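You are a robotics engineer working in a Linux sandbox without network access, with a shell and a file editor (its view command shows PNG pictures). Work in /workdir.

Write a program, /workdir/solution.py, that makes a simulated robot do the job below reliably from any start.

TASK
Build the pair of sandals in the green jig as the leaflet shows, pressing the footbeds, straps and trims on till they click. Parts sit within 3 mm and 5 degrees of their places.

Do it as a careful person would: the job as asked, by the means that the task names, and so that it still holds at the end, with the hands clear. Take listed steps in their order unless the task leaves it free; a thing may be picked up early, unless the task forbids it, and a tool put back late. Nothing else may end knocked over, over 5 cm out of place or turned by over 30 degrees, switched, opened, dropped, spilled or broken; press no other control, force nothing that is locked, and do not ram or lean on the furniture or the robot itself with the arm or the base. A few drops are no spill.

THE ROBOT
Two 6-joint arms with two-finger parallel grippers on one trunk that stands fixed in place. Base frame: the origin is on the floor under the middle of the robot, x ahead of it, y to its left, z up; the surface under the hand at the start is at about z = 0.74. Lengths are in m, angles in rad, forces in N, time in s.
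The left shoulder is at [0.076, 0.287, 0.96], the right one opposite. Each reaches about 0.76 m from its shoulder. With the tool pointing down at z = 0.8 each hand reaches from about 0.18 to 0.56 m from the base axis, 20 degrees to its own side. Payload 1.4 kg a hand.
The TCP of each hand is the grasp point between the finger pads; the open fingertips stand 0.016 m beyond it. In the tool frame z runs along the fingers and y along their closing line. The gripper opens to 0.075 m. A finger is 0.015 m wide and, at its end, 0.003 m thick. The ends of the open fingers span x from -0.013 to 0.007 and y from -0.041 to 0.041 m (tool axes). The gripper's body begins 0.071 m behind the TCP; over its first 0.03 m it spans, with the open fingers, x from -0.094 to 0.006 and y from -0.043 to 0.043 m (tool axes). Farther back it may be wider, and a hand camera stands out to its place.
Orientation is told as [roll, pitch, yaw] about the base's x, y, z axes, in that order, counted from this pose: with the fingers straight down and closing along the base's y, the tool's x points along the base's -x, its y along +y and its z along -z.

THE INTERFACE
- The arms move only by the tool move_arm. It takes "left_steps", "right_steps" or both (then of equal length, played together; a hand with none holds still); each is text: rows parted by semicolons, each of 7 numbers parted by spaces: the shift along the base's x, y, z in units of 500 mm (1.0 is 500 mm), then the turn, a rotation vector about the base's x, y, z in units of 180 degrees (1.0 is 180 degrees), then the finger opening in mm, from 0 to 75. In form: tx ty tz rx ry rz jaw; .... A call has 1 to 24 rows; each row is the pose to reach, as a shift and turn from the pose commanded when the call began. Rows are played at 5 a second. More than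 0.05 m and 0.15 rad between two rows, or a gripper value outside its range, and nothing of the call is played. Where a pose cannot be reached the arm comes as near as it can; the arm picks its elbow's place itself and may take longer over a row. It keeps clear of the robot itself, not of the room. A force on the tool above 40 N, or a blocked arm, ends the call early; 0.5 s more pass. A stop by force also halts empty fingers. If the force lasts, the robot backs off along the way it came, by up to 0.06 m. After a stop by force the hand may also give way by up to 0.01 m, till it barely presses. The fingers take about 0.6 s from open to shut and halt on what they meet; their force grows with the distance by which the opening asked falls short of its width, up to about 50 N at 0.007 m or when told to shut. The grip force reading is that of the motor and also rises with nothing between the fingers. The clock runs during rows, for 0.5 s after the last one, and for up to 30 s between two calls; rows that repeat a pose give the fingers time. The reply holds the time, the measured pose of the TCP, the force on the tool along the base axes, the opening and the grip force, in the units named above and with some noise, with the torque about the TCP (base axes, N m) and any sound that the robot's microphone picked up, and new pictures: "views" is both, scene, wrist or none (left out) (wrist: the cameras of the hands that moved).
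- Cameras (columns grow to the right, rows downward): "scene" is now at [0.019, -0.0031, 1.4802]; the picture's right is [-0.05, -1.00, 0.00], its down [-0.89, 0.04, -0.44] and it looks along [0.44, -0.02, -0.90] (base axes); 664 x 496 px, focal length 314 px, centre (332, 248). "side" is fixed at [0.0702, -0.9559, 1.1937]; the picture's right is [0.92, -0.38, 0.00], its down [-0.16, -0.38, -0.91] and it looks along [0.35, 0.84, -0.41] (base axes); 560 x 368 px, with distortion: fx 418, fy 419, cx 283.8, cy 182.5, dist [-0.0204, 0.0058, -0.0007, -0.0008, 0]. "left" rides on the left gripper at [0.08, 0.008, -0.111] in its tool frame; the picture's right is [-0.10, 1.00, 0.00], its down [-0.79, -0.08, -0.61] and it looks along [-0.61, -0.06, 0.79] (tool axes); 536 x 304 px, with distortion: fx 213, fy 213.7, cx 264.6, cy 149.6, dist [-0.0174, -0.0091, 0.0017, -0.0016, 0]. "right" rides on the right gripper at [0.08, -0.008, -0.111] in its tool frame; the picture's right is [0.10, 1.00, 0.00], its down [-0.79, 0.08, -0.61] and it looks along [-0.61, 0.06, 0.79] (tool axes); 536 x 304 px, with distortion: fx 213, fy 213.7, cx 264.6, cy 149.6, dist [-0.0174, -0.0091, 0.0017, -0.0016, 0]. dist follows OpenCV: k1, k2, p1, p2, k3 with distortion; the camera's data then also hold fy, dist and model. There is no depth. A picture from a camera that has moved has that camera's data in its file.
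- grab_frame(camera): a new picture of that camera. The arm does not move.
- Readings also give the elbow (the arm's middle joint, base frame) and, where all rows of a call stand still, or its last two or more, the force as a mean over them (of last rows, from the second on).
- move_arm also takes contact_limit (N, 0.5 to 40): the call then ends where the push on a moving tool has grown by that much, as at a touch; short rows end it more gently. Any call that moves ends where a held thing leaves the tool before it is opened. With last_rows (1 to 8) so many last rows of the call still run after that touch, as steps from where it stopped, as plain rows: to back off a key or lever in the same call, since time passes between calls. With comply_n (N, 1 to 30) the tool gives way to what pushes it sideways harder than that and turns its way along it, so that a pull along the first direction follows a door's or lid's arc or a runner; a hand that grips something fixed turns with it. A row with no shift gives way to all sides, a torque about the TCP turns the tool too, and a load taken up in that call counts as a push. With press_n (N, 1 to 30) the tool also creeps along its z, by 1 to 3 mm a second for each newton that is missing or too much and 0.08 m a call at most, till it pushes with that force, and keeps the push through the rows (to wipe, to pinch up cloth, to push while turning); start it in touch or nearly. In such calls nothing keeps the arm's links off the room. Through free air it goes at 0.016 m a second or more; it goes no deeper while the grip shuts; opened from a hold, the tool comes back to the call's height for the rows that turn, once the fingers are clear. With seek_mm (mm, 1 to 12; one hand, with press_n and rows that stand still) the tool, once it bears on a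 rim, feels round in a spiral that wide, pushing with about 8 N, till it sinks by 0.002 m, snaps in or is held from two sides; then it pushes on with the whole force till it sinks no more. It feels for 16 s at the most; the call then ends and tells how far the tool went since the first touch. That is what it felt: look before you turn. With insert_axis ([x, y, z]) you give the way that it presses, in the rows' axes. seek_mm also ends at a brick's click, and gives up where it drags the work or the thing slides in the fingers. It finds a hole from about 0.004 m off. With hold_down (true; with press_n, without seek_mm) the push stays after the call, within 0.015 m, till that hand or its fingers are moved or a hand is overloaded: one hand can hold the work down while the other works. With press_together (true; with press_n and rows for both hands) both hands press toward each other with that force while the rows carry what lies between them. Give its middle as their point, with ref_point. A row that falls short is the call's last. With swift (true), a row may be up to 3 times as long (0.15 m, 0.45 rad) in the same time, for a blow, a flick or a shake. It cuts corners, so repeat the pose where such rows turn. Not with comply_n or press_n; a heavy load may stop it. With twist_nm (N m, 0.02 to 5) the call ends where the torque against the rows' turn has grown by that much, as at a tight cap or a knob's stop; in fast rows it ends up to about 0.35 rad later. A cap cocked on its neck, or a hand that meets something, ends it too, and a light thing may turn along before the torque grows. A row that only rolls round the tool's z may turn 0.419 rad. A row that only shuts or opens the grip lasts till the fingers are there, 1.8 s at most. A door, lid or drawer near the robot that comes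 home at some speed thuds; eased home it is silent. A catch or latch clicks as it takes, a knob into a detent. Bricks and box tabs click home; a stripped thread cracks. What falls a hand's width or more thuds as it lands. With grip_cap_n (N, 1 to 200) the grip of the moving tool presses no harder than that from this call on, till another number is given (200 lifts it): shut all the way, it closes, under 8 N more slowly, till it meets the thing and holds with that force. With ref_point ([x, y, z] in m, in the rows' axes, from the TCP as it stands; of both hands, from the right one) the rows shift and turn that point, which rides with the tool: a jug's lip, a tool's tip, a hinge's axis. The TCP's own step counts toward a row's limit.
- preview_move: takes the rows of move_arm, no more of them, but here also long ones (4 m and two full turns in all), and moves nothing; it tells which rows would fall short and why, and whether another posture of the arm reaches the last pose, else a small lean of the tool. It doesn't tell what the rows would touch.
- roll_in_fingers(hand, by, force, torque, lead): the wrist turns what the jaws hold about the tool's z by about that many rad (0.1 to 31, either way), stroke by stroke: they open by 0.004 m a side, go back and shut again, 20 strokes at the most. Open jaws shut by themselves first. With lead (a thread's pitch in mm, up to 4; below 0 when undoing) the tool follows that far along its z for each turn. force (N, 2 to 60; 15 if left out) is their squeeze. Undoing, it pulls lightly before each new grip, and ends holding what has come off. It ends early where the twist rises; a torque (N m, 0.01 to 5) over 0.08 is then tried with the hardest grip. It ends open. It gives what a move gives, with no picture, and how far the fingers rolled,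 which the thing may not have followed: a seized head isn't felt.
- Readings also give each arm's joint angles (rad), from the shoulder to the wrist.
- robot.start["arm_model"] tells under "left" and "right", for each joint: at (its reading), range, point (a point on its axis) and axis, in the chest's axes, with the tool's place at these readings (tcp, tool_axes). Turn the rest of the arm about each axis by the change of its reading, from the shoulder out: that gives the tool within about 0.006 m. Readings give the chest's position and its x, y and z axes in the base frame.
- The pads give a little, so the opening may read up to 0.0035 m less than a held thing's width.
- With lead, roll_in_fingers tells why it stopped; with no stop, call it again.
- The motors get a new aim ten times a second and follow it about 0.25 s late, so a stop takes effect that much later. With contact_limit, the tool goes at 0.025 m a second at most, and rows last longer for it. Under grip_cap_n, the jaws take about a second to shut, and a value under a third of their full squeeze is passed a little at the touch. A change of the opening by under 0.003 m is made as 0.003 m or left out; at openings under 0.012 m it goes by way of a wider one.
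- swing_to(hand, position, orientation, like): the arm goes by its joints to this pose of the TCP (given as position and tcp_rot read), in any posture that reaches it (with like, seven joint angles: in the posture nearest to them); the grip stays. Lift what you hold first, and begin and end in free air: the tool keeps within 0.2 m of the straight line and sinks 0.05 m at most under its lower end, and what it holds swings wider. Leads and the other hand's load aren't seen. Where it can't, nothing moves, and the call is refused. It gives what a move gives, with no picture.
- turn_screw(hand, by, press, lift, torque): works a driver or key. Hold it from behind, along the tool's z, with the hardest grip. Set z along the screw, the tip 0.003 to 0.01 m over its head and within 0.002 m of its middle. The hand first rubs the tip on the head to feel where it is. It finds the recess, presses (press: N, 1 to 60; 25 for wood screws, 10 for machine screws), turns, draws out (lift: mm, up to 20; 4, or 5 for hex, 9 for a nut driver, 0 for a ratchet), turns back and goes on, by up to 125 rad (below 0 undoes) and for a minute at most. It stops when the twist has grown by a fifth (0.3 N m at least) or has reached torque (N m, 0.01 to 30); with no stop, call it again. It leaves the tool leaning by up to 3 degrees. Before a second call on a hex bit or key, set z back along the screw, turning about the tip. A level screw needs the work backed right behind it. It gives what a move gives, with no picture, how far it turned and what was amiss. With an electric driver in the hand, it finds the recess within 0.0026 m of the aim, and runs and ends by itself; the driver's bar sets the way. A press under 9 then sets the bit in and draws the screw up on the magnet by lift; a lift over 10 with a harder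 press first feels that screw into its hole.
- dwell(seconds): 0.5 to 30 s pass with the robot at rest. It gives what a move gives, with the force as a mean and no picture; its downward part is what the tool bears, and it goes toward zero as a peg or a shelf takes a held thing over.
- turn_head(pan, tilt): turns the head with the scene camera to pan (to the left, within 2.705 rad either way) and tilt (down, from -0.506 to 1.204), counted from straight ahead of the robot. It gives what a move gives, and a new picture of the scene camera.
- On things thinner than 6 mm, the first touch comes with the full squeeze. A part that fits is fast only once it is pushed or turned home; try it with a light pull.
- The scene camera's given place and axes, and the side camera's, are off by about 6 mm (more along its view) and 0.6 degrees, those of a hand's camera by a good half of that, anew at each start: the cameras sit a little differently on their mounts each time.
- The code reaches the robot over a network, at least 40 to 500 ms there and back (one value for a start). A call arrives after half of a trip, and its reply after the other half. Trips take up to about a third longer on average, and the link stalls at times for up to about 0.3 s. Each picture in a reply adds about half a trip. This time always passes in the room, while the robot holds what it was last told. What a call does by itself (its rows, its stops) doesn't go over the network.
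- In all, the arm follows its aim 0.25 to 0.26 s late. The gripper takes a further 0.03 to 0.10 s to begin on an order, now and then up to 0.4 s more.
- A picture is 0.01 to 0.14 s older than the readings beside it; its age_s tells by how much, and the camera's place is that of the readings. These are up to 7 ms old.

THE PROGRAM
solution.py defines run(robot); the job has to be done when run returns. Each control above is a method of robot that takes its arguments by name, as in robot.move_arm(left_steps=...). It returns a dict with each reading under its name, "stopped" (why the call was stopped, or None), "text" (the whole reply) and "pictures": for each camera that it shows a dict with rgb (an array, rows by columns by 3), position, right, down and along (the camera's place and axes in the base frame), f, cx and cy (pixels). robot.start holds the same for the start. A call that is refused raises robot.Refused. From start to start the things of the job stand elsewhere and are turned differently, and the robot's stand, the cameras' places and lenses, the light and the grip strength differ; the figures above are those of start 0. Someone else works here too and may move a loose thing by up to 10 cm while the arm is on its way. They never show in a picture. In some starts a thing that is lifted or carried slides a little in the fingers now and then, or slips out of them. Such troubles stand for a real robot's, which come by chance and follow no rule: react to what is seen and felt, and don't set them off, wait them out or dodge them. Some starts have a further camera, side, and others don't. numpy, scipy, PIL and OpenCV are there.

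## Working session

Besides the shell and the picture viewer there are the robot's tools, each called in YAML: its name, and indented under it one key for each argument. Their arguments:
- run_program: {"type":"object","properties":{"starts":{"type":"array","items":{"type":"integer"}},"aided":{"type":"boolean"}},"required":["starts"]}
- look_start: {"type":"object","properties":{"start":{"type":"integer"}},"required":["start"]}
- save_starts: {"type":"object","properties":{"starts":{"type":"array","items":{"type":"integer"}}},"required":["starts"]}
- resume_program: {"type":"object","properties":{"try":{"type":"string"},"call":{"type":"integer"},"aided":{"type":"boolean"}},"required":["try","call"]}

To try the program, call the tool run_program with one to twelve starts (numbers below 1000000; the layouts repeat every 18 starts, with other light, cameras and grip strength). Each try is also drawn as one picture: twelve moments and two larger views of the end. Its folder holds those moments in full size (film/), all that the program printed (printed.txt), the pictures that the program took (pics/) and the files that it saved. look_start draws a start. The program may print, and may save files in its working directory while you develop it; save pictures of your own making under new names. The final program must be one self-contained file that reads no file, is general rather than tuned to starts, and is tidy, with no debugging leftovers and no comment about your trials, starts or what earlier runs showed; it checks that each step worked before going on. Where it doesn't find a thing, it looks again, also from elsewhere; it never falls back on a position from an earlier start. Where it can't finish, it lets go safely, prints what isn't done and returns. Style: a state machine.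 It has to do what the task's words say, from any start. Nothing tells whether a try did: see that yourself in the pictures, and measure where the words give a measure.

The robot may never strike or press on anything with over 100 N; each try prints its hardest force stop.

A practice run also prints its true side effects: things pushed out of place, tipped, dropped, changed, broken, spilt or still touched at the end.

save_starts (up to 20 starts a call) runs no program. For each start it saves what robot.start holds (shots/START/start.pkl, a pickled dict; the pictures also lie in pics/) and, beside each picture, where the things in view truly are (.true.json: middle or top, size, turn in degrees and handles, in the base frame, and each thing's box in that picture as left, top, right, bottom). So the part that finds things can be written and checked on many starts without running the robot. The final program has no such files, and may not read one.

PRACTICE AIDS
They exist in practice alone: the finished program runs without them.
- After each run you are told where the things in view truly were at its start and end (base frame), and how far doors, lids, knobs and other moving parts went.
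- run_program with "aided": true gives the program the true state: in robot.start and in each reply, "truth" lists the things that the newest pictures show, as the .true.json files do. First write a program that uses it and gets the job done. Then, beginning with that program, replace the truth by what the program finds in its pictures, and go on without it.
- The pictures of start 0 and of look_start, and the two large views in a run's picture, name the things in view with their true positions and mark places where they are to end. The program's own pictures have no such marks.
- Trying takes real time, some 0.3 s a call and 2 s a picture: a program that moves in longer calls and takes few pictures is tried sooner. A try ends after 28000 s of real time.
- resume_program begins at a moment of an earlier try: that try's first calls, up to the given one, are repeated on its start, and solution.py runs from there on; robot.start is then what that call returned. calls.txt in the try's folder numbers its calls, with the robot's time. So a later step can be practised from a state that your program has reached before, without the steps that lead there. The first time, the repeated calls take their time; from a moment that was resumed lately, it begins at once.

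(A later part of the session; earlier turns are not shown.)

```bash
cd /workdir && cat src/i_plan.py src/j_world.py
```

```text
# ---------------------------------------------------------------- grasps and routes

class Grasp(NamedTuple):
    """A tool pose in a part's frame, and what speaks against it in general and for fitting the part."""
    tool: np.ndarray
    width: float
    opening: float
    cost: float = 0.0
    fitting_cost: float = 0.0


def from_above(x, y, tip_height, yaw, tilt):
    """A tool pose with the pads over a point (mm) and the fingertips' lowest edge at a height."""
    tool = turn(z=yaw) @ turn(y=-tilt) @ DOWNWARD @ shift(z=-12.5 * MM)
    lowest = apply(tool, [(x * MM, 0, FINGER[0, 0] * MM) for x in FINGER[0, 3:]])[:, 2].min()
    return shift(x * MM, y * MM, tip_height * MM - lowest) @ tool


def sole_grasps(kind, side):
    tip_height = {"outsole": 0.5, "cork": 6, "footbed": 1}[kind]
    for (x, y, yaw, cost), end, tilt, opening in itertools.product(
            ((-24, 4, 3, 0), (-63, 1.8, 4, 1.5)), (0, 180), (-22, -10, 0, 10, 20, 29, 37, 44), (75, 66)):
        tool = from_above(x, side * y, tip_height, (side * yaw + end) * DEG, tilt * DEG)
        yield Grasp(tool, 56 * MM, opening * MM, cost + (75 - opening) / 9)


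def strap_grasps(kind):
    _, band, _, wide, shoulder, crown = STRAPS[kind]
    for tilt in np.arange(-135, 136, 9):
        tool = shift(z=max(shoulder, 19) * MM) @ turn(y=-tilt * DEG) @ DOWNWARD @ shift(2 * MM, 0, -9 * MM)
        yield Grasp(tool, (2 * wide + WALL) * MM, WIDEST, 0, 0 if -30 < tilt < 50 else np.inf)
    for angle, end, tilt in itertools.product(np.radians([45, 90, 135]), (0, np.pi), (-15, 0, 15, 30, 42)):
        y = np.cos(angle) * (wide - 7.6) + np.sign(np.round(np.cos(angle), 3)) * 7.6
        z = shoulder + np.sin(angle) * (crown - shoulder)
        normal = np.arctan2(np.sin(angle) * (wide - 7.6), np.cos(angle) * (crown - shoulder))
        tool = turn(y=-np.pi / 2) @ from_above(z, y, band / 2 - 8, normal + end, tilt * DEG)
        yield Grasp(tool, WALL * MM, 17 * MM, 0.6 * abs(np.cos(angle)), np.inf)


def trim_grasps(kind):
    sides = {"flower": [(30, 26)], "buckle": [(0, 33.6), (90, 28.6)], "dome": [(0, 15.6)]}[kind]
    for (yaw, width), tilt in itertools.product(sides, (-30, -22, -10, 0, 10, 20, 29, 37, 44)):
        yield Grasp(from_above(0, 0, 1.2, yaw * DEG, tilt * DEG), width * MM, (width + 16) * MM)


@functools.cache
def grasps_of(kind, side):
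    grasps = sole_grasps(kind, side) if kind in SOLE_HEIGHTS else strap_grasps(kind) if kind in STRAPS else trim_grasps(kind)
    body = skin(shape_of(kind, side), 2.5 * MM)
    return [grasp._replace(tool=symmetry @ grasp.tool) for grasp in grasps
            if gaps(carry(grasp.tool, hand_balls(grasp.opening)), body) > 1.5 * MM for symmetry in symmetries(kind)]


def ramp(value, good, bad):
    """0 up to a good value, 1 at a bad one, and without bound beyond it."""
    share = np.maximum((value - good) / (bad - good), 0)
    return np.where(share > 1, np.inf, share ** 2)


class Space:
    """Rates hand poses by how well an arm reaches them and how freely the hand stands there."""

    HOVER = 0.05
    DEPTHS = FINGER[0, 0] * MM - hand_balls(0)[:, 2]

    def __init__(self, terrain, taboos=()):
        self.terrain, self.taboos = terrain, taboos

    def cost(self, arm, tools, openings, steepest=52 * DEG, airborne=False, spare=0.0):
        """A hand comes to a pose from above, or along its fingers if the pose is airborne."""
        shape = tools.shape[:-2]
        tools, openings = tools.reshape(-1, 4, 4), np.broadcast_to(openings, shape).ravel()
        costs = 1.5 * ramp(np.arccos(np.clip(-tools[:, 2, 2], -1, 1)), 0, steepest)
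        for back, weight in ((0, 2), (self.HOVER, 1)):
            left = np.isfinite(costs)
            poses = tools[left] @ shift(z=-back) if airborne else shift(z=back) @ tools[left]
            joints = arm.rough_joints(poses)
            extra = weight * ramp(leeway(joints), 0.15, 0.02)
            extra += ramp(-arm.side * joints[:, 0], *(0.7, 0.95) if airborne else (1.1, 1.45))
            readings = chain(arm.side, joints[np.isfinite(extra)])[0]
            extra[np.isfinite(extra)] += 2 * ramp(stand_gap(carry(readings, GUARDS)), 0.022 + spare, 0.002 + spare)
            costs[left] += extra
        left = np.flatnonzero(np.isfinite(costs))
        for chosen in np.array_split(left, len(left) // 5000 + 1):
            balls, margin = carry(tools[chosen], hand_balls(openings[chosen])), 0.05 * self.DEPTHS + spare
            tight = self.terrain.clearance(balls, margin + 2 * MM, margin - 1 * MM)
            margin = margin + 0.07 * self.DEPTHS
            loose = self.terrain.clearance(balls, margin + 6 * MM, margin - 2 * MM)
            costs[chosen] += np.where(tight < 0, np.inf, np.clip(-loose / (6 * MM), 0, 1.5))
        for side, tool in self.taboos:
            near = (norm(tools[:, :3, 3] - tool[:3, 3]) < 0.015) & (norm((tools - tool)[:, :3, :3]).max(1) < 0.12)
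            costs += 2.0 * near * (side == arm.side)
        return costs.reshape(shape)


class Step(NamedTuple):
    """What to do next with a held part: fit it, rest it on the bench, or pass it to the other hand's grasp."""
    action: str
    pose: np.ndarray
    grasp: Grasp = None


class Planner:
    """The cheapest way of a part to its place, by value iteration over holds, rests and handovers."""

    REST, PASS = 6.0, 7.0

    def __init__(self, arms, space, bench, part, goal, held=None):
        self.arms, self.space, self.bench, self.part = arms, space, bench, part
        self.grasps = [*grasps_of(part.kind, part.side), *filter(None, [held])]
        self.tools, self.widths, self.openings, self.costs, fitting_costs = map(np.array, zip(*self.grasps))
        self.costs[len(grasps_of(part.kind, part.side)):] = np.inf
        self.goals = goal @ symmetries(part.kind)
        self.fits = {side: self.fitting(arm) + fitting_costs for side, arm in arms.items()}
        self.values = {side: fits.min(0) for side, fits in self.fits.items()}
        self.choices = {side: [self.fits[side]] for side in SIDES}

    def fitting(self, arm):
        """Also counts how far the soft wrist would give under the push."""
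        tools = self.goals[:, None] @ self.tools
        costs = self.space.cost(arm, tools, np.minimum(self.widths + 0.012, WIDEST), 55 * DEG)
        _, places, axes = chain(arm.side, arm.rough_joints(tools))
        levers = norm(np.cross(axes[..., 3:, :], tools[..., None, :3, 3] - places[..., 3:, :])[..., 2])
        return costs + (levers / (0.2 if self.part.kind in ("outsole", "cork") else 0.09)) ** 2

    def taking(self, side, placement):
        return self.space.cost(self.arms[side], placement @ self.tools, self.openings) + self.costs

    def best_pick(self, placement):
        """The cost of the whole way from where the part lies, with the first hand and grasp."""
        takings = {side: self.taking(side, placement) for side in SIDES}
        if min((takings[side] + self.values[side]).min() for side in SIDES) > self.REST:
            self.add_detours()
        totals = np.array([takings[side] + self.values[side] for side in SIDES])
        hand, grasp = np.unravel_index(totals.argmin(), totals.shape)
        return totals.min(), SIDES[hand], self.grasps[grasp]

    def next_step(self, side, grasp):
        """What to do with the part in this hand and grasp; None where there is no way."""
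        index = [known is grasp for known in self.grasps].index(True)
        if self.values[side][index] > self.REST:
            self.add_detours()
        options = [choice[:, index] for choice in self.choices[side]]
        action = np.argmin([option.min(initial=np.inf) for option in options])
        if not np.isfinite(options[action]).any():
            return None
        place = options[action].argmin()
        if action < 2:
            return Step("rest", self.spots[place]) if action else Step("fit", self.goals[place])
        taker = (self.in_air[-side][place] + self.costs + self.values[-side] + self.pairs[index]).argmin()
        return Step("pass", self.air[place], self.grasps[taker])

    def add_detours(self):
        if len(self.choices[1]) > 1:
            return
        self.spots, self.air = self.free_spots(), self.meeting_poses()
        resting = {side: self.space.cost(arm, self.spots[:, None] @ self.tools, self.openings)
                   for side, arm in self.arms.items()}
        self.in_air = {side: self.space.cost(arm, self.air[:, None] @ self.tools, self.openings, 95 * DEG, True, 0.02)
                       for side, arm in self.arms.items()}
        self.pairs = self.pair_costs()
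        crowding = 1.5 * (self.space.terrain.clearance(self.footprints(self.spots), 0.02, -3 * MM) < 0)
        for _ in range(3):
            onward = np.min([(resting[side] + self.costs + self.values[side]).min(1) for side in SIDES], 0) + crowding
            for side in SIDES:
                taking = self.in_air[-side] + self.costs + self.values[-side]
                passed = np.full(taking.shape, np.inf)
                for taker in np.flatnonzero(np.isfinite(taking).any(0)):
                    rows = np.isfinite(taking[:, taker])
                    passed[rows] = np.minimum(passed[rows], taking[rows, taker, None] + self.pairs[:, taker])
                self.choices[side] = [self.fits[side], self.REST + resting[side] + onward[:, None],
                                      self.PASS + self.in_air[side] + passed]
            self.values = {side: np.vstack(self.choices[side]).min(0) for side in SIDES}

    def footprints(self, placements):
        return carry(placements, skin(self.part.shape, 14 * MM))

    def free_spots(self, count=700):
        """Poses in which the part may be set down on the bare bench."""
        random = np.random.default_rng(0)
        ways = np.array([stance for stance, _ in stances(self.part.kind)])
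        spots = np.tile(np.eye(4), (12000, 1, 1))
        spots[:, :3, :3] = Rotation.from_euler("z", random.uniform(0, 2 * np.pi, len(spots))).as_matrix()
        spots[:, :3, 3] = random.uniform((0.2, -0.55, TABLE), (0.62, 0.55, TABLE), (len(spots), 3))
        spots = spots @ ways[random.integers(len(ways), size=len(spots))]
        balls = self.footprints(spots)
        free = (self.space.terrain.clearance(balls, 9 * MM, -3 * MM) > 0) & self.bench.inner[Terrain.cells(balls)].all(1)
        return spots[free][:count]

    def meeting_poses(self, count=2500):
        """Poses in the air at which the part may change hands."""
        if self.part.kind not in (*STRAPS, "cork", "footbed"):
            return np.zeros((0, 4, 4))
        random = np.random.default_rng(0)
        poses = np.tile(np.eye(4), (count, 1, 1))
        poses[:, :3, :3] = Rotation.random(count, rng=random).as_matrix()
        poses[:, :3, 3] = random.uniform((0.28, -0.15, 0.84), (0.48, 0.15, 0.96), (count, 3))
        return poses[self.space.terrain.clearance(self.footprints(poses), 0.02, 0.03) > 0]

    def pair_costs(self):
        """For each giving grasp (rows) and taking grasp, by the gap between the two hands."""
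        costs = np.full((len(self.tools),) * 2, np.inf)
        if len(self.air):
            takers = carry(self.tools, hand_balls(self.openings))
            for row, giver in enumerate(carry(self.tools, hand_balls(self.openings))):
                costs[row] = 3 * ramp(gaps(giver, takers), 0.014, 0.005)
        return costs


# ---------------------------------------------------------------- what is known of the bench

STOCK = {(kind, side): 1 for kind in SOLE_HEIGHTS for side in SIDES} | {(kind, 1): 2 for kind in (*STRAPS, *TRIMS)}


@dataclass
class Hold:
    """A part in a hand: its look there, and its pose in the tool's frame."""
    arm: Arm
    part: Part
    grasp: Grasp
    shape: Shape
    relative: np.ndarray

    @property
    def pose(self):
        return self.arm.tool @ self.relative

    @property
    def body(self):
        return self.shape, self.pose


class Workplace:
    """The jig, the parts that lie loose, and those that are built in."""

    def __init__(self, arms, picture, jig):
        self.calibration = Calibration(list(arms.values()), jig)
        self.loose, self.built = [], {side: [] for side in SIDES}
        self.outsoles = {side: shift(y=side * SANDAL_SPACING * MM) for side in SIDES}
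        self.map_bench(picture)

    def map_bench(self, picture):
        self.bench = Bench(picture)
        self.bench.explain(JIG, self.jig)

    @property
    def jig(self):
        return self.calibration.jig

    def place_of(self, kind, side):
        return self.jig @ self.outsoles[side] @ seat(kind)

    def sandal(self, side, kinds=None):
        """The parts of a sandal, in the frame of its outsole."""
        return [(shape_of(kind, side), seat(kind)) for kind in kinds or self.built[side]]

    def work(self, frame=SAME, kinds=None, sides=SIDES):
        """The jig with what is built on it."""
        return [(JIG, frame)] + [(shape, frame @ self.outsoles[side] @ placement)
                                 for side in sides for shape, placement in self.sandal(side, kinds)]

    def terrain(self, without=None):
        loose = [(part.shape, part.pose) for part in self.loose if part is not without]
        return Terrain(self.bench.ground, self.work(self.jig) + loose)

    def due(self, kind, side):
        """How many such parts are still to be built in."""
        return sum(kind not in self.built[one] for one in ([side] if kind in SOLE_HEIGHTS else SIDES))

    def missing(self):
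        return [identity for identity in STOCK
                if sum(part.identity == identity for part in self.loose) < self.due(*identity)]

    def observe(self, picture, centres):
        """Brings the list of loose parts up to date around these points."""
        wanted = [identity for identity in STOCK if self.due(*identity)]
        found = [part for part in find_parts(picture, wanted, centres)
                 if (abs(apply(invert(self.jig), part.centre)[:2]) > (0.135, 0.125)).any()]
        known = [part for part in self.loose
                 if picture.shows(part.points).mean() < 0.9 or picture.grain(part.centre) > 1.3 * part.grain
                 or abs(part.centre[:2] - centres).max(1).min() > 0.08]
        known = [part for part in known if not any(part.identity == new.identity and part.overlaps(new)
                                                   and new.grain < 1.3 * part.grain for new in found)]
        merged = distinct(found + known)
        self.loose = [part for identity in wanted
                      for part in [part for part in merged if part.identity == identity][:self.due(*identity)]]
        for part in self.loose:
            self.bench.explain(part.shape, part.pose)
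        return [part for part in found if part in self.loose]

    def locate(self, arm, picture, others=()):
        """Sets a hand's pose right by how its camera sees the jig; returns whether it did."""
        calibration, arm.local = self.calibration, SAME
        picture.pose = arm.tool @ arm.mount
        before = arm.fingers + [(shape, arm.tool @ relative) for shape, relative in others]
        if sum(sighting[0] is arm for sighting in calibration.sightings) < 2:
            found = hunt(picture, self.work(), self.jig, calibration.doubt(arm) * 1.5, 0.7, before)
        else:
            found = fit([picture], self.work(), self.jig, calibration.doubt(arm) * 3, before, count=700)
        if found.support < 0.5 or found.length < 100:
            return False
        seen = invert(arm.tool) @ found.pose
        calibration.add(arm, picture, found)
        arm.local = self.jig @ invert(seen) @ invert(arm.tool)
        picture.pose = arm.tool @ arm.mount
        return True

    def find_sandal(self, picture, side, others):
        """Follows the little play that a sandal has between the jig's pins."""
        found = fit([picture], self.sandal(side), self.jig @ self.outsoles[side], spread((1.2, 0.6, 0.01), (0.01, 0.01, 0.4)),
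                    self.work(self.jig, sides=[-side]) + others, count=500)
        if found.support > 0.5:
            self.outsoles[side] = invert(self.jig) @ found.pose


class Pilot:
    """Takes the hands through free space."""

    def __init__(self, rig):
        self.rig, self.terrain, self.hold = rig, Terrain(np.full(Terrain.SIZE, TABLE, np.float32), []), None
        self.random = np.random.default_rng(0)
        self.parked = set()

    def shortfall(self, arm, postures):
        """By how much each posture lacks a wide berth."""
        balls, readings = arm.balls(postures), chain(arm.side, postures)[0]
        lacks = [0.015 - stand_gap(carry(readings, GUARDS))]
        other = self.rig.arms[-arm.side]
        near = other.balls(other.joints)
        if self.hold:
            load = carry(self.hold.relative, skin(self.hold.shape, 20 * MM))
            if self.hold.arm is arm:
                load = carry(arm.base @ chain(arm.side, postures + arm.errors[0])[0], load)
                balls = np.concatenate([balls, load], -2)
                lacks.append(0.015 - stand_gap(load, 0.07))
            else:
                near = np.vstack([near, carry(other.tool, load)])
        if other.side in self.parked:
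            near = near[:10]
        return np.maximum(np.max([*lacks, 0.025 - gaps(balls, near), -self.terrain.clearance(balls, 0.014, 0.025)], 0), 0)

    def best_path(self, arm, paths):
        paths = np.array(paths)
        paths[:, 1:-1] = np.clip(paths[:, 1:-1], np.maximum(LOWEST + 0.05, (-9, -9, STRAIGHT_ELBOW + 0.45, -9, -9, -9)),
                                 HIGHEST - 0.05)
        costs = []
        for path in paths:
            lengths = norm(np.diff(path, axis=0) * (1, 1, 1, 0.5, 0.5, 0.3))
            postures = np.vstack([np.linspace(a, b, int(length / 0.04) + 2) for a, b, length in zip(path, path[1:], lengths)])
            lack = self.shortfall(arm, postures)
            costs.append((lengths.sum() + 100 * lack.max() + 10 * lack.sum(), lack.max() - max(lack[0], lack[-1])))
        best = np.argmin(np.array(costs)[:, 0])
        return paths[best], costs[best][1]

    def travel(self, arm, tool):
        arm.local = SAME
        ends, goal = np.array([arm.tool, tool]), arm.joints_for(tool)
        paths = []
        for rise in (0, 0.03, 0.07, 0.12, 0.18):
            raised = ends.copy()
            raised[:, 2, 3] = np.maximum(ends[:, 2, 3], ends[:, 2, 3].min() + rise)
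            first, last = map(arm.joints_for, raised)
            paths.append(np.array([arm.joints, first, (first + last) / 2, last, goal]))
        path, lack = self.best_path(arm, paths)
        for width in (0.4, 0.25, 0.15):
            if lack > 2 * MM:
                detours = self.random.normal(size=(40, 5, 6)) * width * np.array([0, 0.25, 1, 0.25, 0])[:, None]
                path, lack = self.best_path(arm, [path, *paths, *(path + detours)])
        self.parked.discard(arm.side)
        self.rig.sweep(arm, [arm.aim_for(posture) for posture in path[1:]])
        self.rig.arrive(arm)

    def park(self, arm):
        if arm.side not in self.parked:
            self.travel(arm, PARKED[arm.side])
            self.parked.add(arm.side)

    def outlooks(self, arm, points, spare, count=1500):
        """Free poses of a hand over the bench, and which of the points its camera has close in view from each."""
        low, high = (-1.2, 0.18, 0.86, -1.8, -0.45, -0.35), (1.2, 0.5, 1.05, 1.8, 0.8, 0.35)
        tools = np.array([shift(*LINKS[0, :2] * (1, arm.side)) @ turn(z=azimuth) @ shift(radius, 0, height) @ turn(z=yaw)
                          @ turn(roll, -tilt) @ DOWNWARD
                          for azimuth, radius, height, yaw, tilt, roll in self.random.uniform(low, high, (count, 6))])
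        tools = tools[Space(self.terrain).cost(arm, tools, WIDEST, spare=spare) < 2.5]
        view, shown = copy.copy(arm.view), []
        for tool in tools:
            view.pose = tool @ arm.mount
            shown.append(view.shows(points, 12) & (norm(points - view.pose[:3, 3]) < 0.36))
        return tools, np.array(shown).reshape(len(tools), len(points))
```

```bash
cd /workdir && cat src/k_states.py x/tap.py x/dev.py x/lay.py mk.sh ed.py
```

```text
# ---------------------------------------------------------------- the job

HOVER = shift(z=Space.HOVER)
ENTRIES = {"outsole": 5, "cork": 26, "footbed": 6} | dict.fromkeys(STRAPS, TAB) | dict.fromkeys(TRIMS, POST)
SNAPPING = KINDS[2:]
PUSHES = (8, 14, 20, 26, 32, 37)
RUBBER_GRIP = 10


class Assembly:
    """The state machine. Each state is a method that acts, checks, and returns the next state."""

    PATIENCE = 8

    def __init__(self, robot):
        self.rig = Rig(robot)
        self.pilot, self.arms = Pilot(self.rig), self.rig.arms
        self.place = self.arm = self.part = self.grasp = self.step = self.side = None
        self.unseen, self.taboos, self.setbacks, self.looks, self.misses, self.snaps = None, [], 0, 0, 0, 0

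    def run(self):
        state = self.survey
        while state:
            try:
                state = state()
            except (Trouble, self.rig.robot.Refused) as trouble:
                print(f"Setback: {trouble}")
                self.setbacks += 1
                state = None if state == self.finish else self.finish if self.setbacks > self.PATIENCE else self.recover
        self.report()

    @property
    def hold(self):
        return self.pilot.hold

    @property
    def goal(self):
        return self.place.place_of(self.part.kind, self.side)

    def planner(self, part, side, held=None):
        space = Space(self.place.terrain(part), self.taboos)
        return Planner(self.arms, space, self.place.bench, part, self.place.place_of(part.kind, side), held)

    def travel(self, arm, tool):
        """Moves one hand far; the other one makes room unless it holds the part."""
        self.pilot.terrain = self.place.terrain()
        if not (self.hold and self.hold.arm is not arm):
            self.pilot.park(self.arms[-arm.side])
        self.pilot.travel(arm, tool)

    # -- getting to know the bench

    def survey(self):
        for arm in self.arms.values():
            arm.find_fingers(self.rig.look(arm))
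            self.pilot.park(arm)
        for pan, tilt in ((0.0, 1.0), (0.1, 0.9), (-0.1, 1.1)):
            picture = Picture(self.rig.call("turn_head", pan=pan, tilt=tilt)["pictures"]["scene"])
            jig = find_jig(picture)
            if jig is not None:
                self.place = Workplace(self.arms, picture, jig)
                self.place.observe(picture, self.tiles(picture))
                return self.calibrate
        raise Trouble("the jig is not to be seen")

    def calibrate(self):
        """Each hand looks at the jig from the postures that tell the most about its arm's errors."""
        calibration = self.place.calibration
        for arm in self.arms.values():
            for view in range(10):
                done = sum(sighting[0] is arm for sighting in calibration.sightings)
                if done == 6:
                    break
                self.pilot.terrain = self.place.terrain()
                marks = apply(self.place.jig, level(circle(0.11, corners=16), 0))
                tools, shown = self.pilot.outlooks(arm, marks, 0.02 if done else 0.045)
                best = np.argsort(-shown.sum(1))[:40 if done else 1]
                self.travel(arm, max(tools[best], key=lambda tool: calibration.gain(arm, arm.rough_joints(tool))))
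                self.place.locate(arm, self.rig.look(arm))
            else:
                raise Trouble(f"the {arm.name} camera does not find the jig")
        self.place.loose = []
        self.place.map_bench(self.overview())
        self.widen_search()
        return self.search

    def overview(self):
        """Parks the arms, and looks over the whole bench with the head."""
        for arm in self.arms.values():
            self.pilot.park(arm)
        picture = Picture(self.rig.robot.grab_frame(camera="scene")["pictures"]["scene"])
        doubt = reframe(invert(self.place.jig) @ picture.pose) @ spread((5, 5, 8), 0.5)
        found = hunt(picture, self.place.work(), self.place.jig, doubt, 0.6, tries=10)
        if found.support > 0.4:
            picture.pose = self.place.jig @ invert(found.pose) @ picture.pose
        self.place.observe(picture, self.tiles(picture))
        return picture

    def tiles(self, picture):
        """Points that divide what a picture shows of the bench into patches."""
        centres = np.array(list(itertools.product(np.arange(0.22, 0.75, 0.16), np.arange(-4, 5) * 0.16)))
        nearby = level(centres, TABLE)[:, None] + level(circle(0.07, corners=6), 0)
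        return centres[picture.shows(nearby).any(1) & (picture.grain(level(centres, TABLE)) < 4 * MM)]

    def widen_search(self, lost=None):
        """Weighs each spot of the bench by how likely an unseen part lies there."""
        self.spots = Terrain.grid()[64:300:8, 100:620:8].reshape(-1, 3)
        x, y = apply(invert(self.place.jig), self.spots)[:, :2].T
        self.unseen = np.where((abs(y) < 0.62) & (x > -0.27) & (x < 0.2), np.where(x < -0.03, 1, 0.2), 0)
        self.unseen[(abs(x) < 0.13) & (abs(y) < 0.12)] = 0
        self.unseen *= np.where(abs(y) < 0.45, 1, 0.3)
        if lost is not None:
            self.unseen = self.unseen * 0.1 + np.exp(-(norm(self.spots - lost) / 0.1) ** 2)
        self.looks = 0

    def search(self):
        """Looks with the hands' cameras where nothing has been seen closely, till all parts are known."""
        if not self.place.missing() or self.looks >= 12:
            return self.choose
        self.looks += 1
        self.pilot.terrain = self.place.terrain()
        options = []
        for arm in self.arms.values():
            tools, shown = self.pilot.outlooks(arm, self.spots, 0.03)
            gains = shown @ self.unseen * (1 if arm.side in self.pilot.parked else 1.5)
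            options.append((gains.max(), arm, tools[gains.argmax()], shown[gains.argmax()]))
        _, arm, tool, shown = max(options, key=lambda option: option[0])
        arm.jaw = WIDEST
        self.travel(arm, tool)
        picture = self.rig.look(arm).without(arm.fingers)
        centres = self.tiles(picture)
        self.place.observe(picture, centres[norm(level(centres, TABLE) - picture.pose[:3, 3]) < 0.45])
        self.unseen[shown] *= 0.1
        return self.search

    # -- fetching a part

    def choose(self):
        """Takes the next step of the leaflet, with the part and the sandal that are easiest."""
        kinds = [kind for kind in KINDS if any(kind not in built for built in self.place.built.values())]
        if not kinds:
            return self.finish
        options = []
        for part in self.place.loose:
            if part.kind == kinds[0] or {part.kind, kinds[0]} <= set(TRIMS):
                sides = [part.side] if part.kind in SOLE_HEIGHTS else SIDES
                twins = [other for other in self.place.loose if other.identity == part.identity and other is not part]
                sides = [side for side in sides if part.kind not in self.place.built[side]]
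                if twins and len(sides) == 2:
                    sides = [1 if part.centre[1] > twins[0].centre[1] else -1]
                options += [(part, side) for side in sides]
        options.sort(key=lambda option: (KINDS.index(option[0].kind), option[0] is not self.part,
                                         option[1] != getattr(self.arm, "side", 1)))
        for part, side in options:
            cost, hand, grasp = self.planner(part, side).best_pick(part.pose)
            if np.isfinite(cost):
                self.part, self.side, self.arm, self.grasp = part, side, self.arms[hand], grasp
                return self.approach
        self.overview()
        self.widen_search()
        raise Trouble(f"no {kinds[0]} is found within reach")

    def approach(self):
        """Hovers over the part, and makes sure that it lies there as thought."""
        arm, expected = self.arm, self.part
        arm.jaw = self.grasp.opening
        self.travel(arm, HOVER @ expected.pose @ self.grasp.tool)
        picture = self.rig.look(arm)
        found = [part for part in self.place.observe(picture.without(arm.fingers), expected.centre[None, :2])
                 if part.identity == expected.identity and part.overlaps(expected)]
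        if not found:
            self.lose(expected.centre)
            raise Trouble(f"the {expected.kind} is not where it was seen")
        self.part = found[0]
        change = misfit(expected.kind, expected.pose, self.part.pose)
        if norm(change[:3]) > 0.008 or norm(change[3:]) > 6 * DEG:
            return self.choose
        self.part.pose = expected.pose @ from_vector(change)
        return self.take

    def lose(self, where):
        self.place.loose = [part for part in self.place.loose if part is not self.part]
        self.pilot.hold = None
        self.widen_search(where)

    def take(self):
        arm, part, grasp = self.arm, self.part, self.grasp
        self.rig.steer(arm, shift(z=0.018) @ part.pose @ grasp.tool, across=2 * MM, upright=4 * MM)
        doubt = upright_spread(part.pose, (2, 2, 1), (0.5, 0.5, 2))
        found = fit([self.rig.look(arm)], [(part.shape, SAME)], part.pose, doubt, arm.fingers)
        lying = found.pose if found.support > 0.4 else part.pose
        self.lower(arm, lying @ grasp.tool)
        self.close(arm, grasp, lying)
        self.rig.glide(arm, HOVER @ arm.tool, 0.015)
        return self.inspect

    def lower(self, arm, tool):
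        self.rig.glide(arm, tool, 0.006, free=False)
        for _ in range(2):
            miss = offset(arm.tool, tool)
            if norm(miss[:2]) > 1.8 * MM or miss[2] < -1 * MM:
                self.rig.sweep(arm, [arm.aim + arm.joints_for(tool) - arm.joints])

    def close(self, arm, grasp, placement):
        """Shuts the fingers on the part, which they draw to their middle."""
        part, relative = self.part, invert(arm.tool) @ placement
        relative = shift(y=-(relative @ grasp.tool)[1, 3]) @ relative
        self.taboos.append((arm.side, placement @ grasp.tool))
        self.rig.grip(arm, 0, RUBBER_GRIP)
        shape = part.shape
        if part.kind == "outsole":
            shape = sole_shape(part.kind, part.side, max(arm.opening / grasp.width, 0.3))
            relative = relative @ shift(y=grasp.tool[1, 3] * (1 - arm.opening / grasp.width))
        else:
            self.rig.grip(arm, 0)
        self.place.loose = [other for other in self.place.loose if other is not part]
        self.pilot.hold = Hold(arm, part, grasp, shape, relative)

    def still_held(self):
        arm, width = self.hold.arm, self.hold.grasp.width
        least = 0.4 * width if self.part.kind == "outsole" else max(width - 8 * MM, 0.6 * MM)
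        return least < arm.opening < width + 6 * MM

    def find_in_hand(self, picture, doubt, others=()):
        hold = self.hold
        found = fit([picture], [(hold.shape, SAME)], hold.pose, doubt, hold.arm.fingers + list(others))
        if found.support > 0.3:
            hold.relative = invert(hold.arm.tool) @ found.pose
        return found.support > 0.3

    def inspect(self):
        """Finds how the part sits in the fingers, and plans the way on from there."""
        hold = self.hold
        doubt = reframe(invert(hold.relative)) @ spread((2, 0.7, 2), (1.5, 4, 2))
        if not self.still_held() or not self.find_in_hand(self.rig.look(hold.arm), doubt):
            self.drop()
            raise Trouble(f"the {self.part.kind} is not held as it should be")
        hold.grasp = hold.grasp._replace(tool=invert(hold.relative))
        self.step = self.planner(self.part, self.side, hold.grasp).next_step(hold.arm.side, hold.grasp)
        if self.step is None:
            self.drop()
            raise Trouble(f"there is no way to go on with the {self.part.kind}")
        self.misses, self.snaps = 0, self.rig.snaps
        return {"fit": self.align, "rest": self.rest, "pass": self.hand_over}[self.step.action]

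    def drop(self):
        """Lowers whatever is between the fingers as far as it goes, and lets go."""
        arm, hold = self.hold.arm, self.hold
        self.pilot.hold = None
        self.widen_search(hold.pose[:3, 3])
        if arm.opening > 0.6 * MM:
            balls = np.vstack([carry(arm.tool, hand_balls(arm.opening)), carry(hold.pose, skin(hold.shape, 14 * MM))])
            self.rig.glide(arm, shift(z=-self.place.terrain().clearance(balls, 0, 2 * MM)) @ arm.tool, 0.01, free=False)
        self.let_go(arm, hold.grasp.opening)

    def let_go(self, arm, opening):
        arm.load = np.zeros(6)
        self.rig.grip(arm, opening)
        self.pilot.hold = None
        self.rig.glide(arm, HOVER @ arm.tool, 0.01)

    # -- changing the grasp

    def rest(self):
        hold, spot = self.hold, self.step.pose
        self.travel(hold.arm, HOVER @ spot @ invert(hold.relative))
        self.find_in_hand(self.rig.look(hold.arm), spread(1, 1.5))
        self.rig.glide(hold.arm, shift(z=0.01) @ spot @ invert(hold.relative))
        self.rig.glide(hold.arm, shift(z=-3 * MM) @ spot @ invert(hold.relative), 0.005, free=False)
        self.let_go(hold.arm, hold.grasp.opening)
        self.part = Part(self.part.kind, self.part.side, spot, self.part.score, 2 * MM)
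        self.place.loose.append(self.part)
        return self.choose

    def hand_over(self):
        hold, grasp = self.hold, self.step.grasp
        giver, taker = hold.arm, self.arms[-hold.arm.side]
        self.travel(giver, self.step.pose @ invert(hold.relative))
        self.find_in_hand(self.rig.look(giver), spread(1, 1.5))
        taker.jaw = grasp.opening
        self.travel(taker, hold.pose @ grasp.tool @ shift(z=-Space.HOVER))
        offered = [(hold.shape, SAME), *fingers(invert(hold.relative), giver.opening)]
        seen = hunt(self.rig.look(taker), offered, hold.pose, spread(4, 2), 0.6, taker.fingers, 10)
        if seen.support < 0.3:
            raise Trouble(f"the {taker.name} hand does not see the {self.part.kind} in the other one")
        self.rig.steer(taker, seen.pose @ grasp.tool @ shift(z=-0.025), 2 * MM, 3 * MM)
        seen = fit([self.rig.look(taker)], offered, seen.pose, spread(1.5, 1), taker.fingers)
        self.rig.steer(taker, seen.pose @ grasp.tool, 1.5 * MM, 1.5 * MM, pace=0.008)
        self.close(taker, grasp, seen.pose)
        self.arm = taker
        if not self.still_held():
            self.pilot.hold = hold
            self.rig.grip(taker, grasp.opening)
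            self.rig.glide(taker, taker.tool @ shift(z=-Space.HOVER), 0.01)
            raise Trouble(f"the {taker.name} hand has missed the {self.part.kind}")
        self.rig.grip(giver, hold.grasp.opening)
        self.rig.glide(giver, giver.tool @ shift(z=-Space.HOVER), 0.012)
        self.pilot.park(giver)
        return self.inspect

    # -- building it in

    def over(self, height):
        """The tool's pose that holds the part this many mm over its place."""
        goal = min(self.goal @ symmetries(self.part.kind), key=lambda pose_: abs(pose_ - self.step.pose)[:3, :3].sum())
        return shift(z=height * MM) @ goal @ invert(self.hold.relative)

    def measure(self):
        """Finds hand, sandal and held part in one picture; returns how the part stands to its place."""
        hold = self.hold
        picture = self.rig.look(hold.arm)
        self.place.locate(hold.arm, picture, [(hold.shape, hold.relative)])
        if self.place.built[self.side]:
            self.place.find_sandal(picture, self.side, [hold.body, *hold.arm.fingers])
        self.find_in_hand(picture, spread(0.8, 1.2), self.place.work(self.place.jig))
        return misfit(self.part.kind, self.goal, hold.pose)

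    def align(self):
        arm, entry = self.hold.arm, ENTRIES[self.part.kind]
        if not self.misses:
            self.travel(arm, self.over(entry + 35))
        self.rig.steer(arm, self.over(entry + 13), 3 * MM, 4 * MM)
        self.measure()
        self.rig.steer(arm, self.over(entry + 5), 1.5 * MM, 2.5 * MM)
        self.measure()
        self.rig.steer(arm, self.over(entry + 3), 0.8 * MM, 2.5 * MM)
        return self.insert

    def insert(self):
        arm, kind = self.hold.arm, self.part.kind
        if kind == "outsole":
            self.rig.glide(arm, self.over(-4), 0.003, free=False)
            return self.release
        self.rig.feel_around(arm, self.over(ENTRIES[kind]), (4 if kind in TRIMS else 5) * MM, 2.5)
        if self.rig.snaps == self.snaps and self.measure()[2] > (ENTRIES[kind] - 2.2) * MM:
            self.misses += 1
            if self.misses > 3:
                raise Trouble(f"the {kind} does not go into its place")
            self.rig.glide(arm, self.over(ENTRIES[kind] + 13), 0.005, free=False)
            return self.align
        if kind in SNAPPING:
            return self.press
        self.rig.glide(arm, self.over(-4), 0.004, free=False)
        return self.release

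    def push_home(self, arm):
        """Pushes harder step by step till the part snaps in."""
        anchor = arm.tool
        for force in PUSHES:
            if self.rig.snaps == self.snaps:
                self.rig.bear_down(arm, anchor, force)
        self.rig.bear_down(arm, anchor, 0.5, 0.02)

    def press(self):
        self.push_home(self.hold.arm)
        return self.release

    def release(self):
        hold = self.hold
        self.part.pose = hold.pose
        self.let_go(hold.arm, min(hold.grasp.opening, hold.grasp.width + 0.014))
        return self.verify

    def verify(self):
        """Looks whether the part sits in its place; one that has not snapped in is pushed again."""
        arm, part = self.arm, self.part
        picture = self.rig.look(arm)
        self.place.locate(arm, picture, [(part.shape, invert(arm.tool) @ self.goal)])
        found = hunt(picture, [(part.shape, SAME)], self.goal, spread(2, 2), 0.6, arm.fingers + self.place.work(self.place.jig), 8)
        miss = misfit(part.kind, self.goal, found.pose)
        snapped = self.rig.snaps > self.snaps
        if not snapped and (found.support < 0.3 or norm(miss[:3]) > 3 * MM or norm(miss[3:5]) > 4 * DEG):
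            part.pose = found.pose
            self.place.loose.append(part)
            raise Trouble(f"the {part.kind} does not sit in its place")
        if part.kind in SNAPPING and not snapped:
            raise Trouble(f"the {part.kind} has not snapped in")
        if part.kind == "outsole":
            self.place.outsoles[self.side] = self.place.outsoles[self.side] @ from_vector(miss * (1, 1, 0, 0, 0, 1))
        self.place.built[self.side].append(part.kind)
        self.setbacks, self.taboos = 0, []
        return self.search

    # -- trouble, and the end

    def recover(self):
        for arm in self.arms.values():
            if arm.adrift:
                self.rig.take_stock(arm)
                self.rig.glide(arm, shift(z=0.03) @ arm.tool, 0.01, free=False)
        if self.place is None:
            return self.survey
        if self.unseen is None:
            return self.calibrate
        return self.inspect if self.hold else self.search

    def finish(self):
        if self.hold:
            self.drop()
        if self.place:
            self.pilot.terrain = self.place.terrain()
        for arm in self.arms.values():
            self.pilot.park(arm)

    def report(self):
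        left = [f"{NAMES[side]} {kind}" for kind in KINDS for side in SIDES
                if not self.place or kind not in self.place.built[side]]
        print("Not built in: " + ", ".join(left) if left else "Both sandals are built.")


def run(robot):
    Assembly(robot).run()

# ---- development wrapper: logs every call, traces states, can replay a log
import pickle,time,os,traceback
np.set_printoptions(precision=1,suppress=True,linewidth=200)
class Tap:
    def __init__(s,robot,folder=None,upto=None):
        s.r=robot;s.Refused=getattr(robot,'Refused',ZeroDivisionError);s.folder=folder
        s.old=pickle.load(open(folder+'/log.pkl','rb'))[:None if upto is None else upto+1] if folder else []
        s.log=[];s.start=s.keep('start',{},s.load(0) if folder else robot.start);s.clock=0
    def load(s,k):
        o=dict(s.old[k]['o'])
        o['pictures']={c:dict(p,rgb=cv2.imdecode(p['rgb'],1)) for c,p in o.get('pictures',{}).items()}
        return o
    def keep(s,n,a,o):
        q=dict(o);q['pictures']={c:dict(p,rgb=cv2.imencode('.png',np.asarray(p['rgb']))[1]) for c,p in (o.get('pictures') or {}).items()}
        s.log.append(dict(n=n,a=a,o=q));s.clock=o.get('clock',getattr(s,'clock',0));return o
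    def __getattr__(s,n):
        def f(**a):
            k=len(s.log)
            if k<len(s.old):
                if s.old[k]['n']!=n: raise SystemExit('replay diverges at %d: %s, was %s'%(k,n,s.old[k]['n']))
                return s.keep(n,a,s.load(k))
            if s.r is None: raise SystemExit('log ends')
            return s.keep(n,a,getattr(s.r,n)(**a))
        return f
    def save(s): pickle.dump(s.log,open('log.pkl','wb'))
STATES='survey calibrate search choose approach take inspect rest hand_over align insert press release verify recover finish push nudge'.split()
def trace(job,tap,out):
    def say(*a): print('%4d %4.0fs'%(len(tap.log)-1,tap.clock),*a,file=out,flush=True)
    job.say=say
    def wrap(name,f):
        def g():
            t=time.process_time()
            try: return f()
            except Trouble as e: say('!!',name,e);raise
            finally:
                x=''
                if name in('survey','calibrate','search') and job.place: x='missing '+' '.join(k for k,s in job.place.missing())
                if name=='choose' and job.part: x='%s side %d arm %d at %s tilt %.0f'%(job.part.kind,job.side,job.arm.side,job.part.centre*1000,np.degrees(np.arccos(np.clip(-(job.part.pose@job.grasp.tool)[2,2],-1,1))))
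                if name=='inspect' and job.hold and job.step: x='%s w=%.1f'%(job.step.action,job.hold.arm.opening*1000)
                if name in('insert','press'): x='snaps %d'%(job.rig.snaps-job.snaps)
                say(name,x,'cpu %.0f'%(time.process_time()-t))
        return g
    for name in STATES:
        if hasattr(job,name): setattr(job,name,wrap(name,getattr(job,name)))
    def spy(obj,name,fmt):
        f=getattr(obj,name)
        def g(*a,**k):
            r=f(*a,**k);say('   ',name,fmt(r,*a));return r
        setattr(obj,name,g)
    spy(job,'measure',lambda r:r*1000)
    spy(job.rig,'bear_down',lambda r,arm,T,F,*a:'%s %s f %s'%(F,offset(T,arm.tool)*1000,arm.force))
    spy(job,'lower',lambda r,arm,T:offset(T,arm.tool)*1000)
    global fit
    plain=fit
    def seen(pictures,bodies,frame,doubt,*a,**k):
        r=plain(pictures,bodies,frame,doubt,*a,**k);import sys;who=sys._getframe(1).f_code.co_name
        if who=='hunt': who='' if sys._getframe(1).f_lineno<hunt.__code__.co_firstlineno+10 else sys._getframe(2).f_code.co_name
        if who not in('','examine'):
            say('    fit',who,'%.2f %d'%(r.support,r.length),to_vector(invert(frame)@r.pose)*1000)
            if HOOK: HOOK(len(tap.log)-1,who,pictures[0],bodies,r,a[0] if a else ())
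        return r
    fit=seen
HOOK=None;REPLAY=(None,None);STOP=None
def run(robot):
    tap=Tap(robot,*REPLAY);job=Assembly(tap);trace(job,tap,open('trace.txt','w'))
    if STOP:
        choose=job.choose;job.choose=lambda:job.finish if STOP(job) else choose()
    try: job.run()
    finally: tap.save()

# ---- dev helpers
import pickle,time,os
np.set_printoptions(precision=1,suppress=True,linewidth=200)
KIND={'toe strap':'toe','instep strap':'instep','ankle strap':'ankle','leather flower':'flower','dress buckle':'buckle','dome stud':'dome'}
def true_part(t):
    n=t['name'];k=KIND.get(n) or n.split()[1];side=-1 if n.startswith('right') else 1
    T=shift(*t['centre'])@turn(z=(t['yaw']+90)*DEG)
    if k in STRAPS and t['tilt']>45: T=T@turn(z=np.pi)@turn(y=np.pi/2)
    return k,side,T@shift(z=-t['size'][2]/2)
class Tap:
    def __init__(s,robot,replay=None):
        s.r=robot;s.Refused=robot.Refused;s.old=pickle.load(open('/workdir/runs/%s/log.pkl'%replay[0],'rb'))[:replay[1]+1] if replay else []
        s.start=s.old[0]['o'] if replay else robot.start;s.log=[dict(n='start',a={},o=dict(s.start))];s.last=s.start
    def __getattr__(s,n):
        def f(**a):
            k=len(s.log)
            if k<len(s.old):
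                assert s.old[k]['n']==n,(k,n,s.old[k]['n'])
                if s.old[k]['a']!=a: print('replay differs',k)
                o=s.old[k]['o']
            else: o=getattr(s.r,n)(**a)
            s.last=o;s.log.append(dict(n=n,a=a,o=dict(o)));return o
        return f
    def save(s): pickle.dump(s.log,open('log.pkl','wb'))
def draw(P,bodies,r=75,z=3,others=(),centre=None,count=900):
    c=Contour(P,bodies,others,count)
    u=centre if centre is not None else (c.pixels.min(0)+c.pixels.max(0))/2 if len(c.pixels) else P.centre
    rx,ry=(r,r) if np.isscalar(r) else r
    M=np.array([[-z,0,rx*z+u[0]*z],[0,-z,ry*z+u[1]*z]],float)
    im=cv2.warpAffine(np.clip(P.rgb,0,255).astype(np.uint8),M,(int(2*rx*z),int(2*ry*z)),flags=cv2.INTER_CUBIC)
    if len(c.pixels):
      for p in c.pixels@M[:,:2].T+M[:,2]:
        x,y=np.rint(p).astype(int)
        if 0<=x<im.shape[1] and 0<=y<im.shape[0]: im[y,x]=(0,255,255)
    return im
I4=np.eye(4)
import sys;sys.path.insert(0,'/workdir')
from core import *
import core,json,glob,pickle,time
exec(open('/workdir/x/dev.py').read())
def layout(s):
    seen=[]
    for f in sorted(glob.glob(f'/workdir/shots/{s}/pics/*.true.json')):
        for t in json.load(open(f))['things']:
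            if not any(t['centre']==u['centre'] for u in seen): seen.append(t)
    out=[]
    for t in seen:
        try: k,sd,T=true_part(t)
        except Exception: continue
        if k in KINDS: out.append(Part(k,sd if k in SOLE_HEIGHTS else 1,T))
    return out
def start(s): return pickle.load(open(f'/workdir/shots/{s}/start.pkl','rb'))
WANT=[(k,sd) for k in KINDS for sd in (SIDES if k in SOLE_HEIGHTS else (1,))]
#!/bin/bash
# mk.sh ['extra python'] : development build of solution.py
cd /workdir; python3 build.py; (cat core.py x/tap.py; echo "$1") > solution.py; python3 -m pyflakes core.py 2>/dev/null; python3 -c "import solution"
def sub(f,*pairs):
    f='/workdir/'+f;s=open(f).read()
    for a,b in pairs:
        assert s.count(a)==1,(f,a,s.count(a))
        s=s.replace(a,b)
    open(f,'w').write(s)
def cut(f,a,b,new):
    f='/workdir/'+f;s=open(f).read();assert s.count(a)==1,(a,s.count(a));i=s.index(a);j=s.index(b,i+1) if b else len(s)
    open(f,'w').write(s[:i]+new+s[j:])
```

```bash
cd /workdir && ls runs/022_start3 runs/022_start3/pics | head -40; grep -v "    fit" runs/022_start3/trace.txt | head -80
```

```text
runs/022_start3:
calls.txt
film
film.png
log.pkl
pics
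printed.txt
solution.py
trace.txt

runs/022_start3/pics:
000_left.json
000_left.png
000_right.json
000_right.png
000_scene.json
000_scene.png
000_side.json
000_side.png
001_left.json
001_left.png
003_right.json
003_right.png
006_scene.json
006_scene.png
010_left.json
010_left.png
013_left.json
013_left.png
016_left.json
016_left.png
019_left.json
019_left.png
022_left.json
022_left.png
024_left.json
024_left.png
031_right.json
031_right.png
034_right.json
   5   10s survey missing instep flower buckle dome cpu 16
  37  111s calibrate missing instep flower buckle dome cpu 20
  39  131s search missing instep flower buckle dome cpu 8
  41  143s search missing instep dome cpu 8
  43  156s search missing instep buckle dome cpu 7
  46  172s search missing instep buckle dome cpu 7
  48  183s search missing instep buckle dome cpu 7
  50  196s search missing instep buckle dome cpu 7
  53  212s search missing instep buckle dome cpu 7
  55  222s search missing instep buckle dome cpu 7
  58  235s search missing instep buckle dome cpu 7
  60  244s search missing instep buckle dome cpu 5
  62  254s search missing instep buckle dome cpu 7
  65  272s search missing cork instep buckle dome cpu 8
  65  272s search missing cork instep buckle dome cpu 0
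  65  272s choose outsole side 1 arm 1 at [454.4 201.3 757.5] tilt 0 cpu 0
  67  283s approach  cpu 1
  70  287s     lower [-0.5  0.4  0.9  0.7  1.1 -1.7]
  72  293s take  cpu 0
  73  293s inspect fit w=35.5 cpu 0
  77  298s     measure [ 1.  -1.2 17.6  2.1  3.6  1.5]
  81  302s     measure [-1.2  2.   7.7  7.   2.2 -0.6]
  84  305s align  cpu 0
  85  307s insert snaps 0 cpu 0
  87  311s release  cpu 0
  88  311s verify  cpu 0
  88  311s search missing cork instep buckle dome cpu 0
  88  311s choose outsole side -1 arm -1 at [ 465.9 -177.1  757.5] tilt 0 cpu 0
  91  322s approach  cpu 1
  96  329s     lower [ 0.7 -0.7 -0.2  1.7 -4.7 -2.4]
  98  335s take  cpu 0
  99  335s inspect fit w=36.3 cpu 0
 102  338s     measure [-0.2 -0.9 16.  -3.7 14.9 -0.9]
 104  340s     measure [ 0.5 -1.5  8.5 -5.1  6.5  0.3]
 107  343s align  cpu 0
 108  347s insert snaps 0 cpu 0
 110  350s release  cpu 0
 111  350s verify  cpu 0
 111  350s search missing cork instep buckle dome cpu 0
 111  350s choose cork side 1 arm -1 at [ 478.4 -298.7  750. ] tilt 20 cpu 0
 113  354s !! approach the cork is not where it was seen
 113  354s approach  cpu 1
 113  354s recover  cpu 0
 115  360s search missing cork instep buckle dome cpu 7
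 118  374s search missing cork instep buckle dome cpu 6
 121  390s search missing cork instep buckle dome cpu 6
 124  403s search missing cork instep buckle dome cpu 5
 126  412s search missing cork instep buckle dome cpu 5
 129  425s search missing cork instep buckle dome cpu 5
 131  434s search missing cork instep buckle dome cpu 6
 133  445s search missing cork instep buckle dome cpu 6
 135  455s search missing instep buckle dome cpu 6
 137  464s search missing instep dome cpu 7
 141  483s search missing instep dome cpu 6
 143  492s search missing cork instep dome cpu 6
 143  492s search missing cork instep dome cpu 0
 143  492s choose cork side -1 arm 1 at [523.8 345.4 750. ] tilt 20 cpu 1
 146  506s !! approach the cork is not where it was seen
 146  506s approach  cpu 1
 146  506s recover  cpu 0
 148  511s search missing cork cork instep ankle dome cpu 6
 150  522s search missing cork instep ankle dome cpu 6
 152  533s search missing cork instep ankle dome cpu 6
 154  542s search missing cork instep ankle dome cpu 7
 157  557s search missing cork instep ankle dome cpu 6
 159  568s search missing instep ankle dome cpu 7
 162  582s search missing instep ankle dome cpu 5
 164  592s search missing instep ankle buckle dome cpu 6
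 166  601s search missing instep ankle dome cpu 5
 168  610s search missing instep dome cpu 5
 171  623s search missing instep dome cpu 6
 173  633s search missing instep dome cpu 6
 173  633s search missing instep dome cpu 0
 173  633s choose cork side 1 arm -1 at [ 479.6 -297.7  750. ] tilt 20 cpu 0
 175  641s !! approach the cork is not where it was seen
 175  641s approach  cpu 1
 175  641s recover  cpu 0
 177  647s search missing instep dome cpu 5
 179  655s search missing instep dome cpu 7
 182  671s search missing instep buckle dome cpu 6
```

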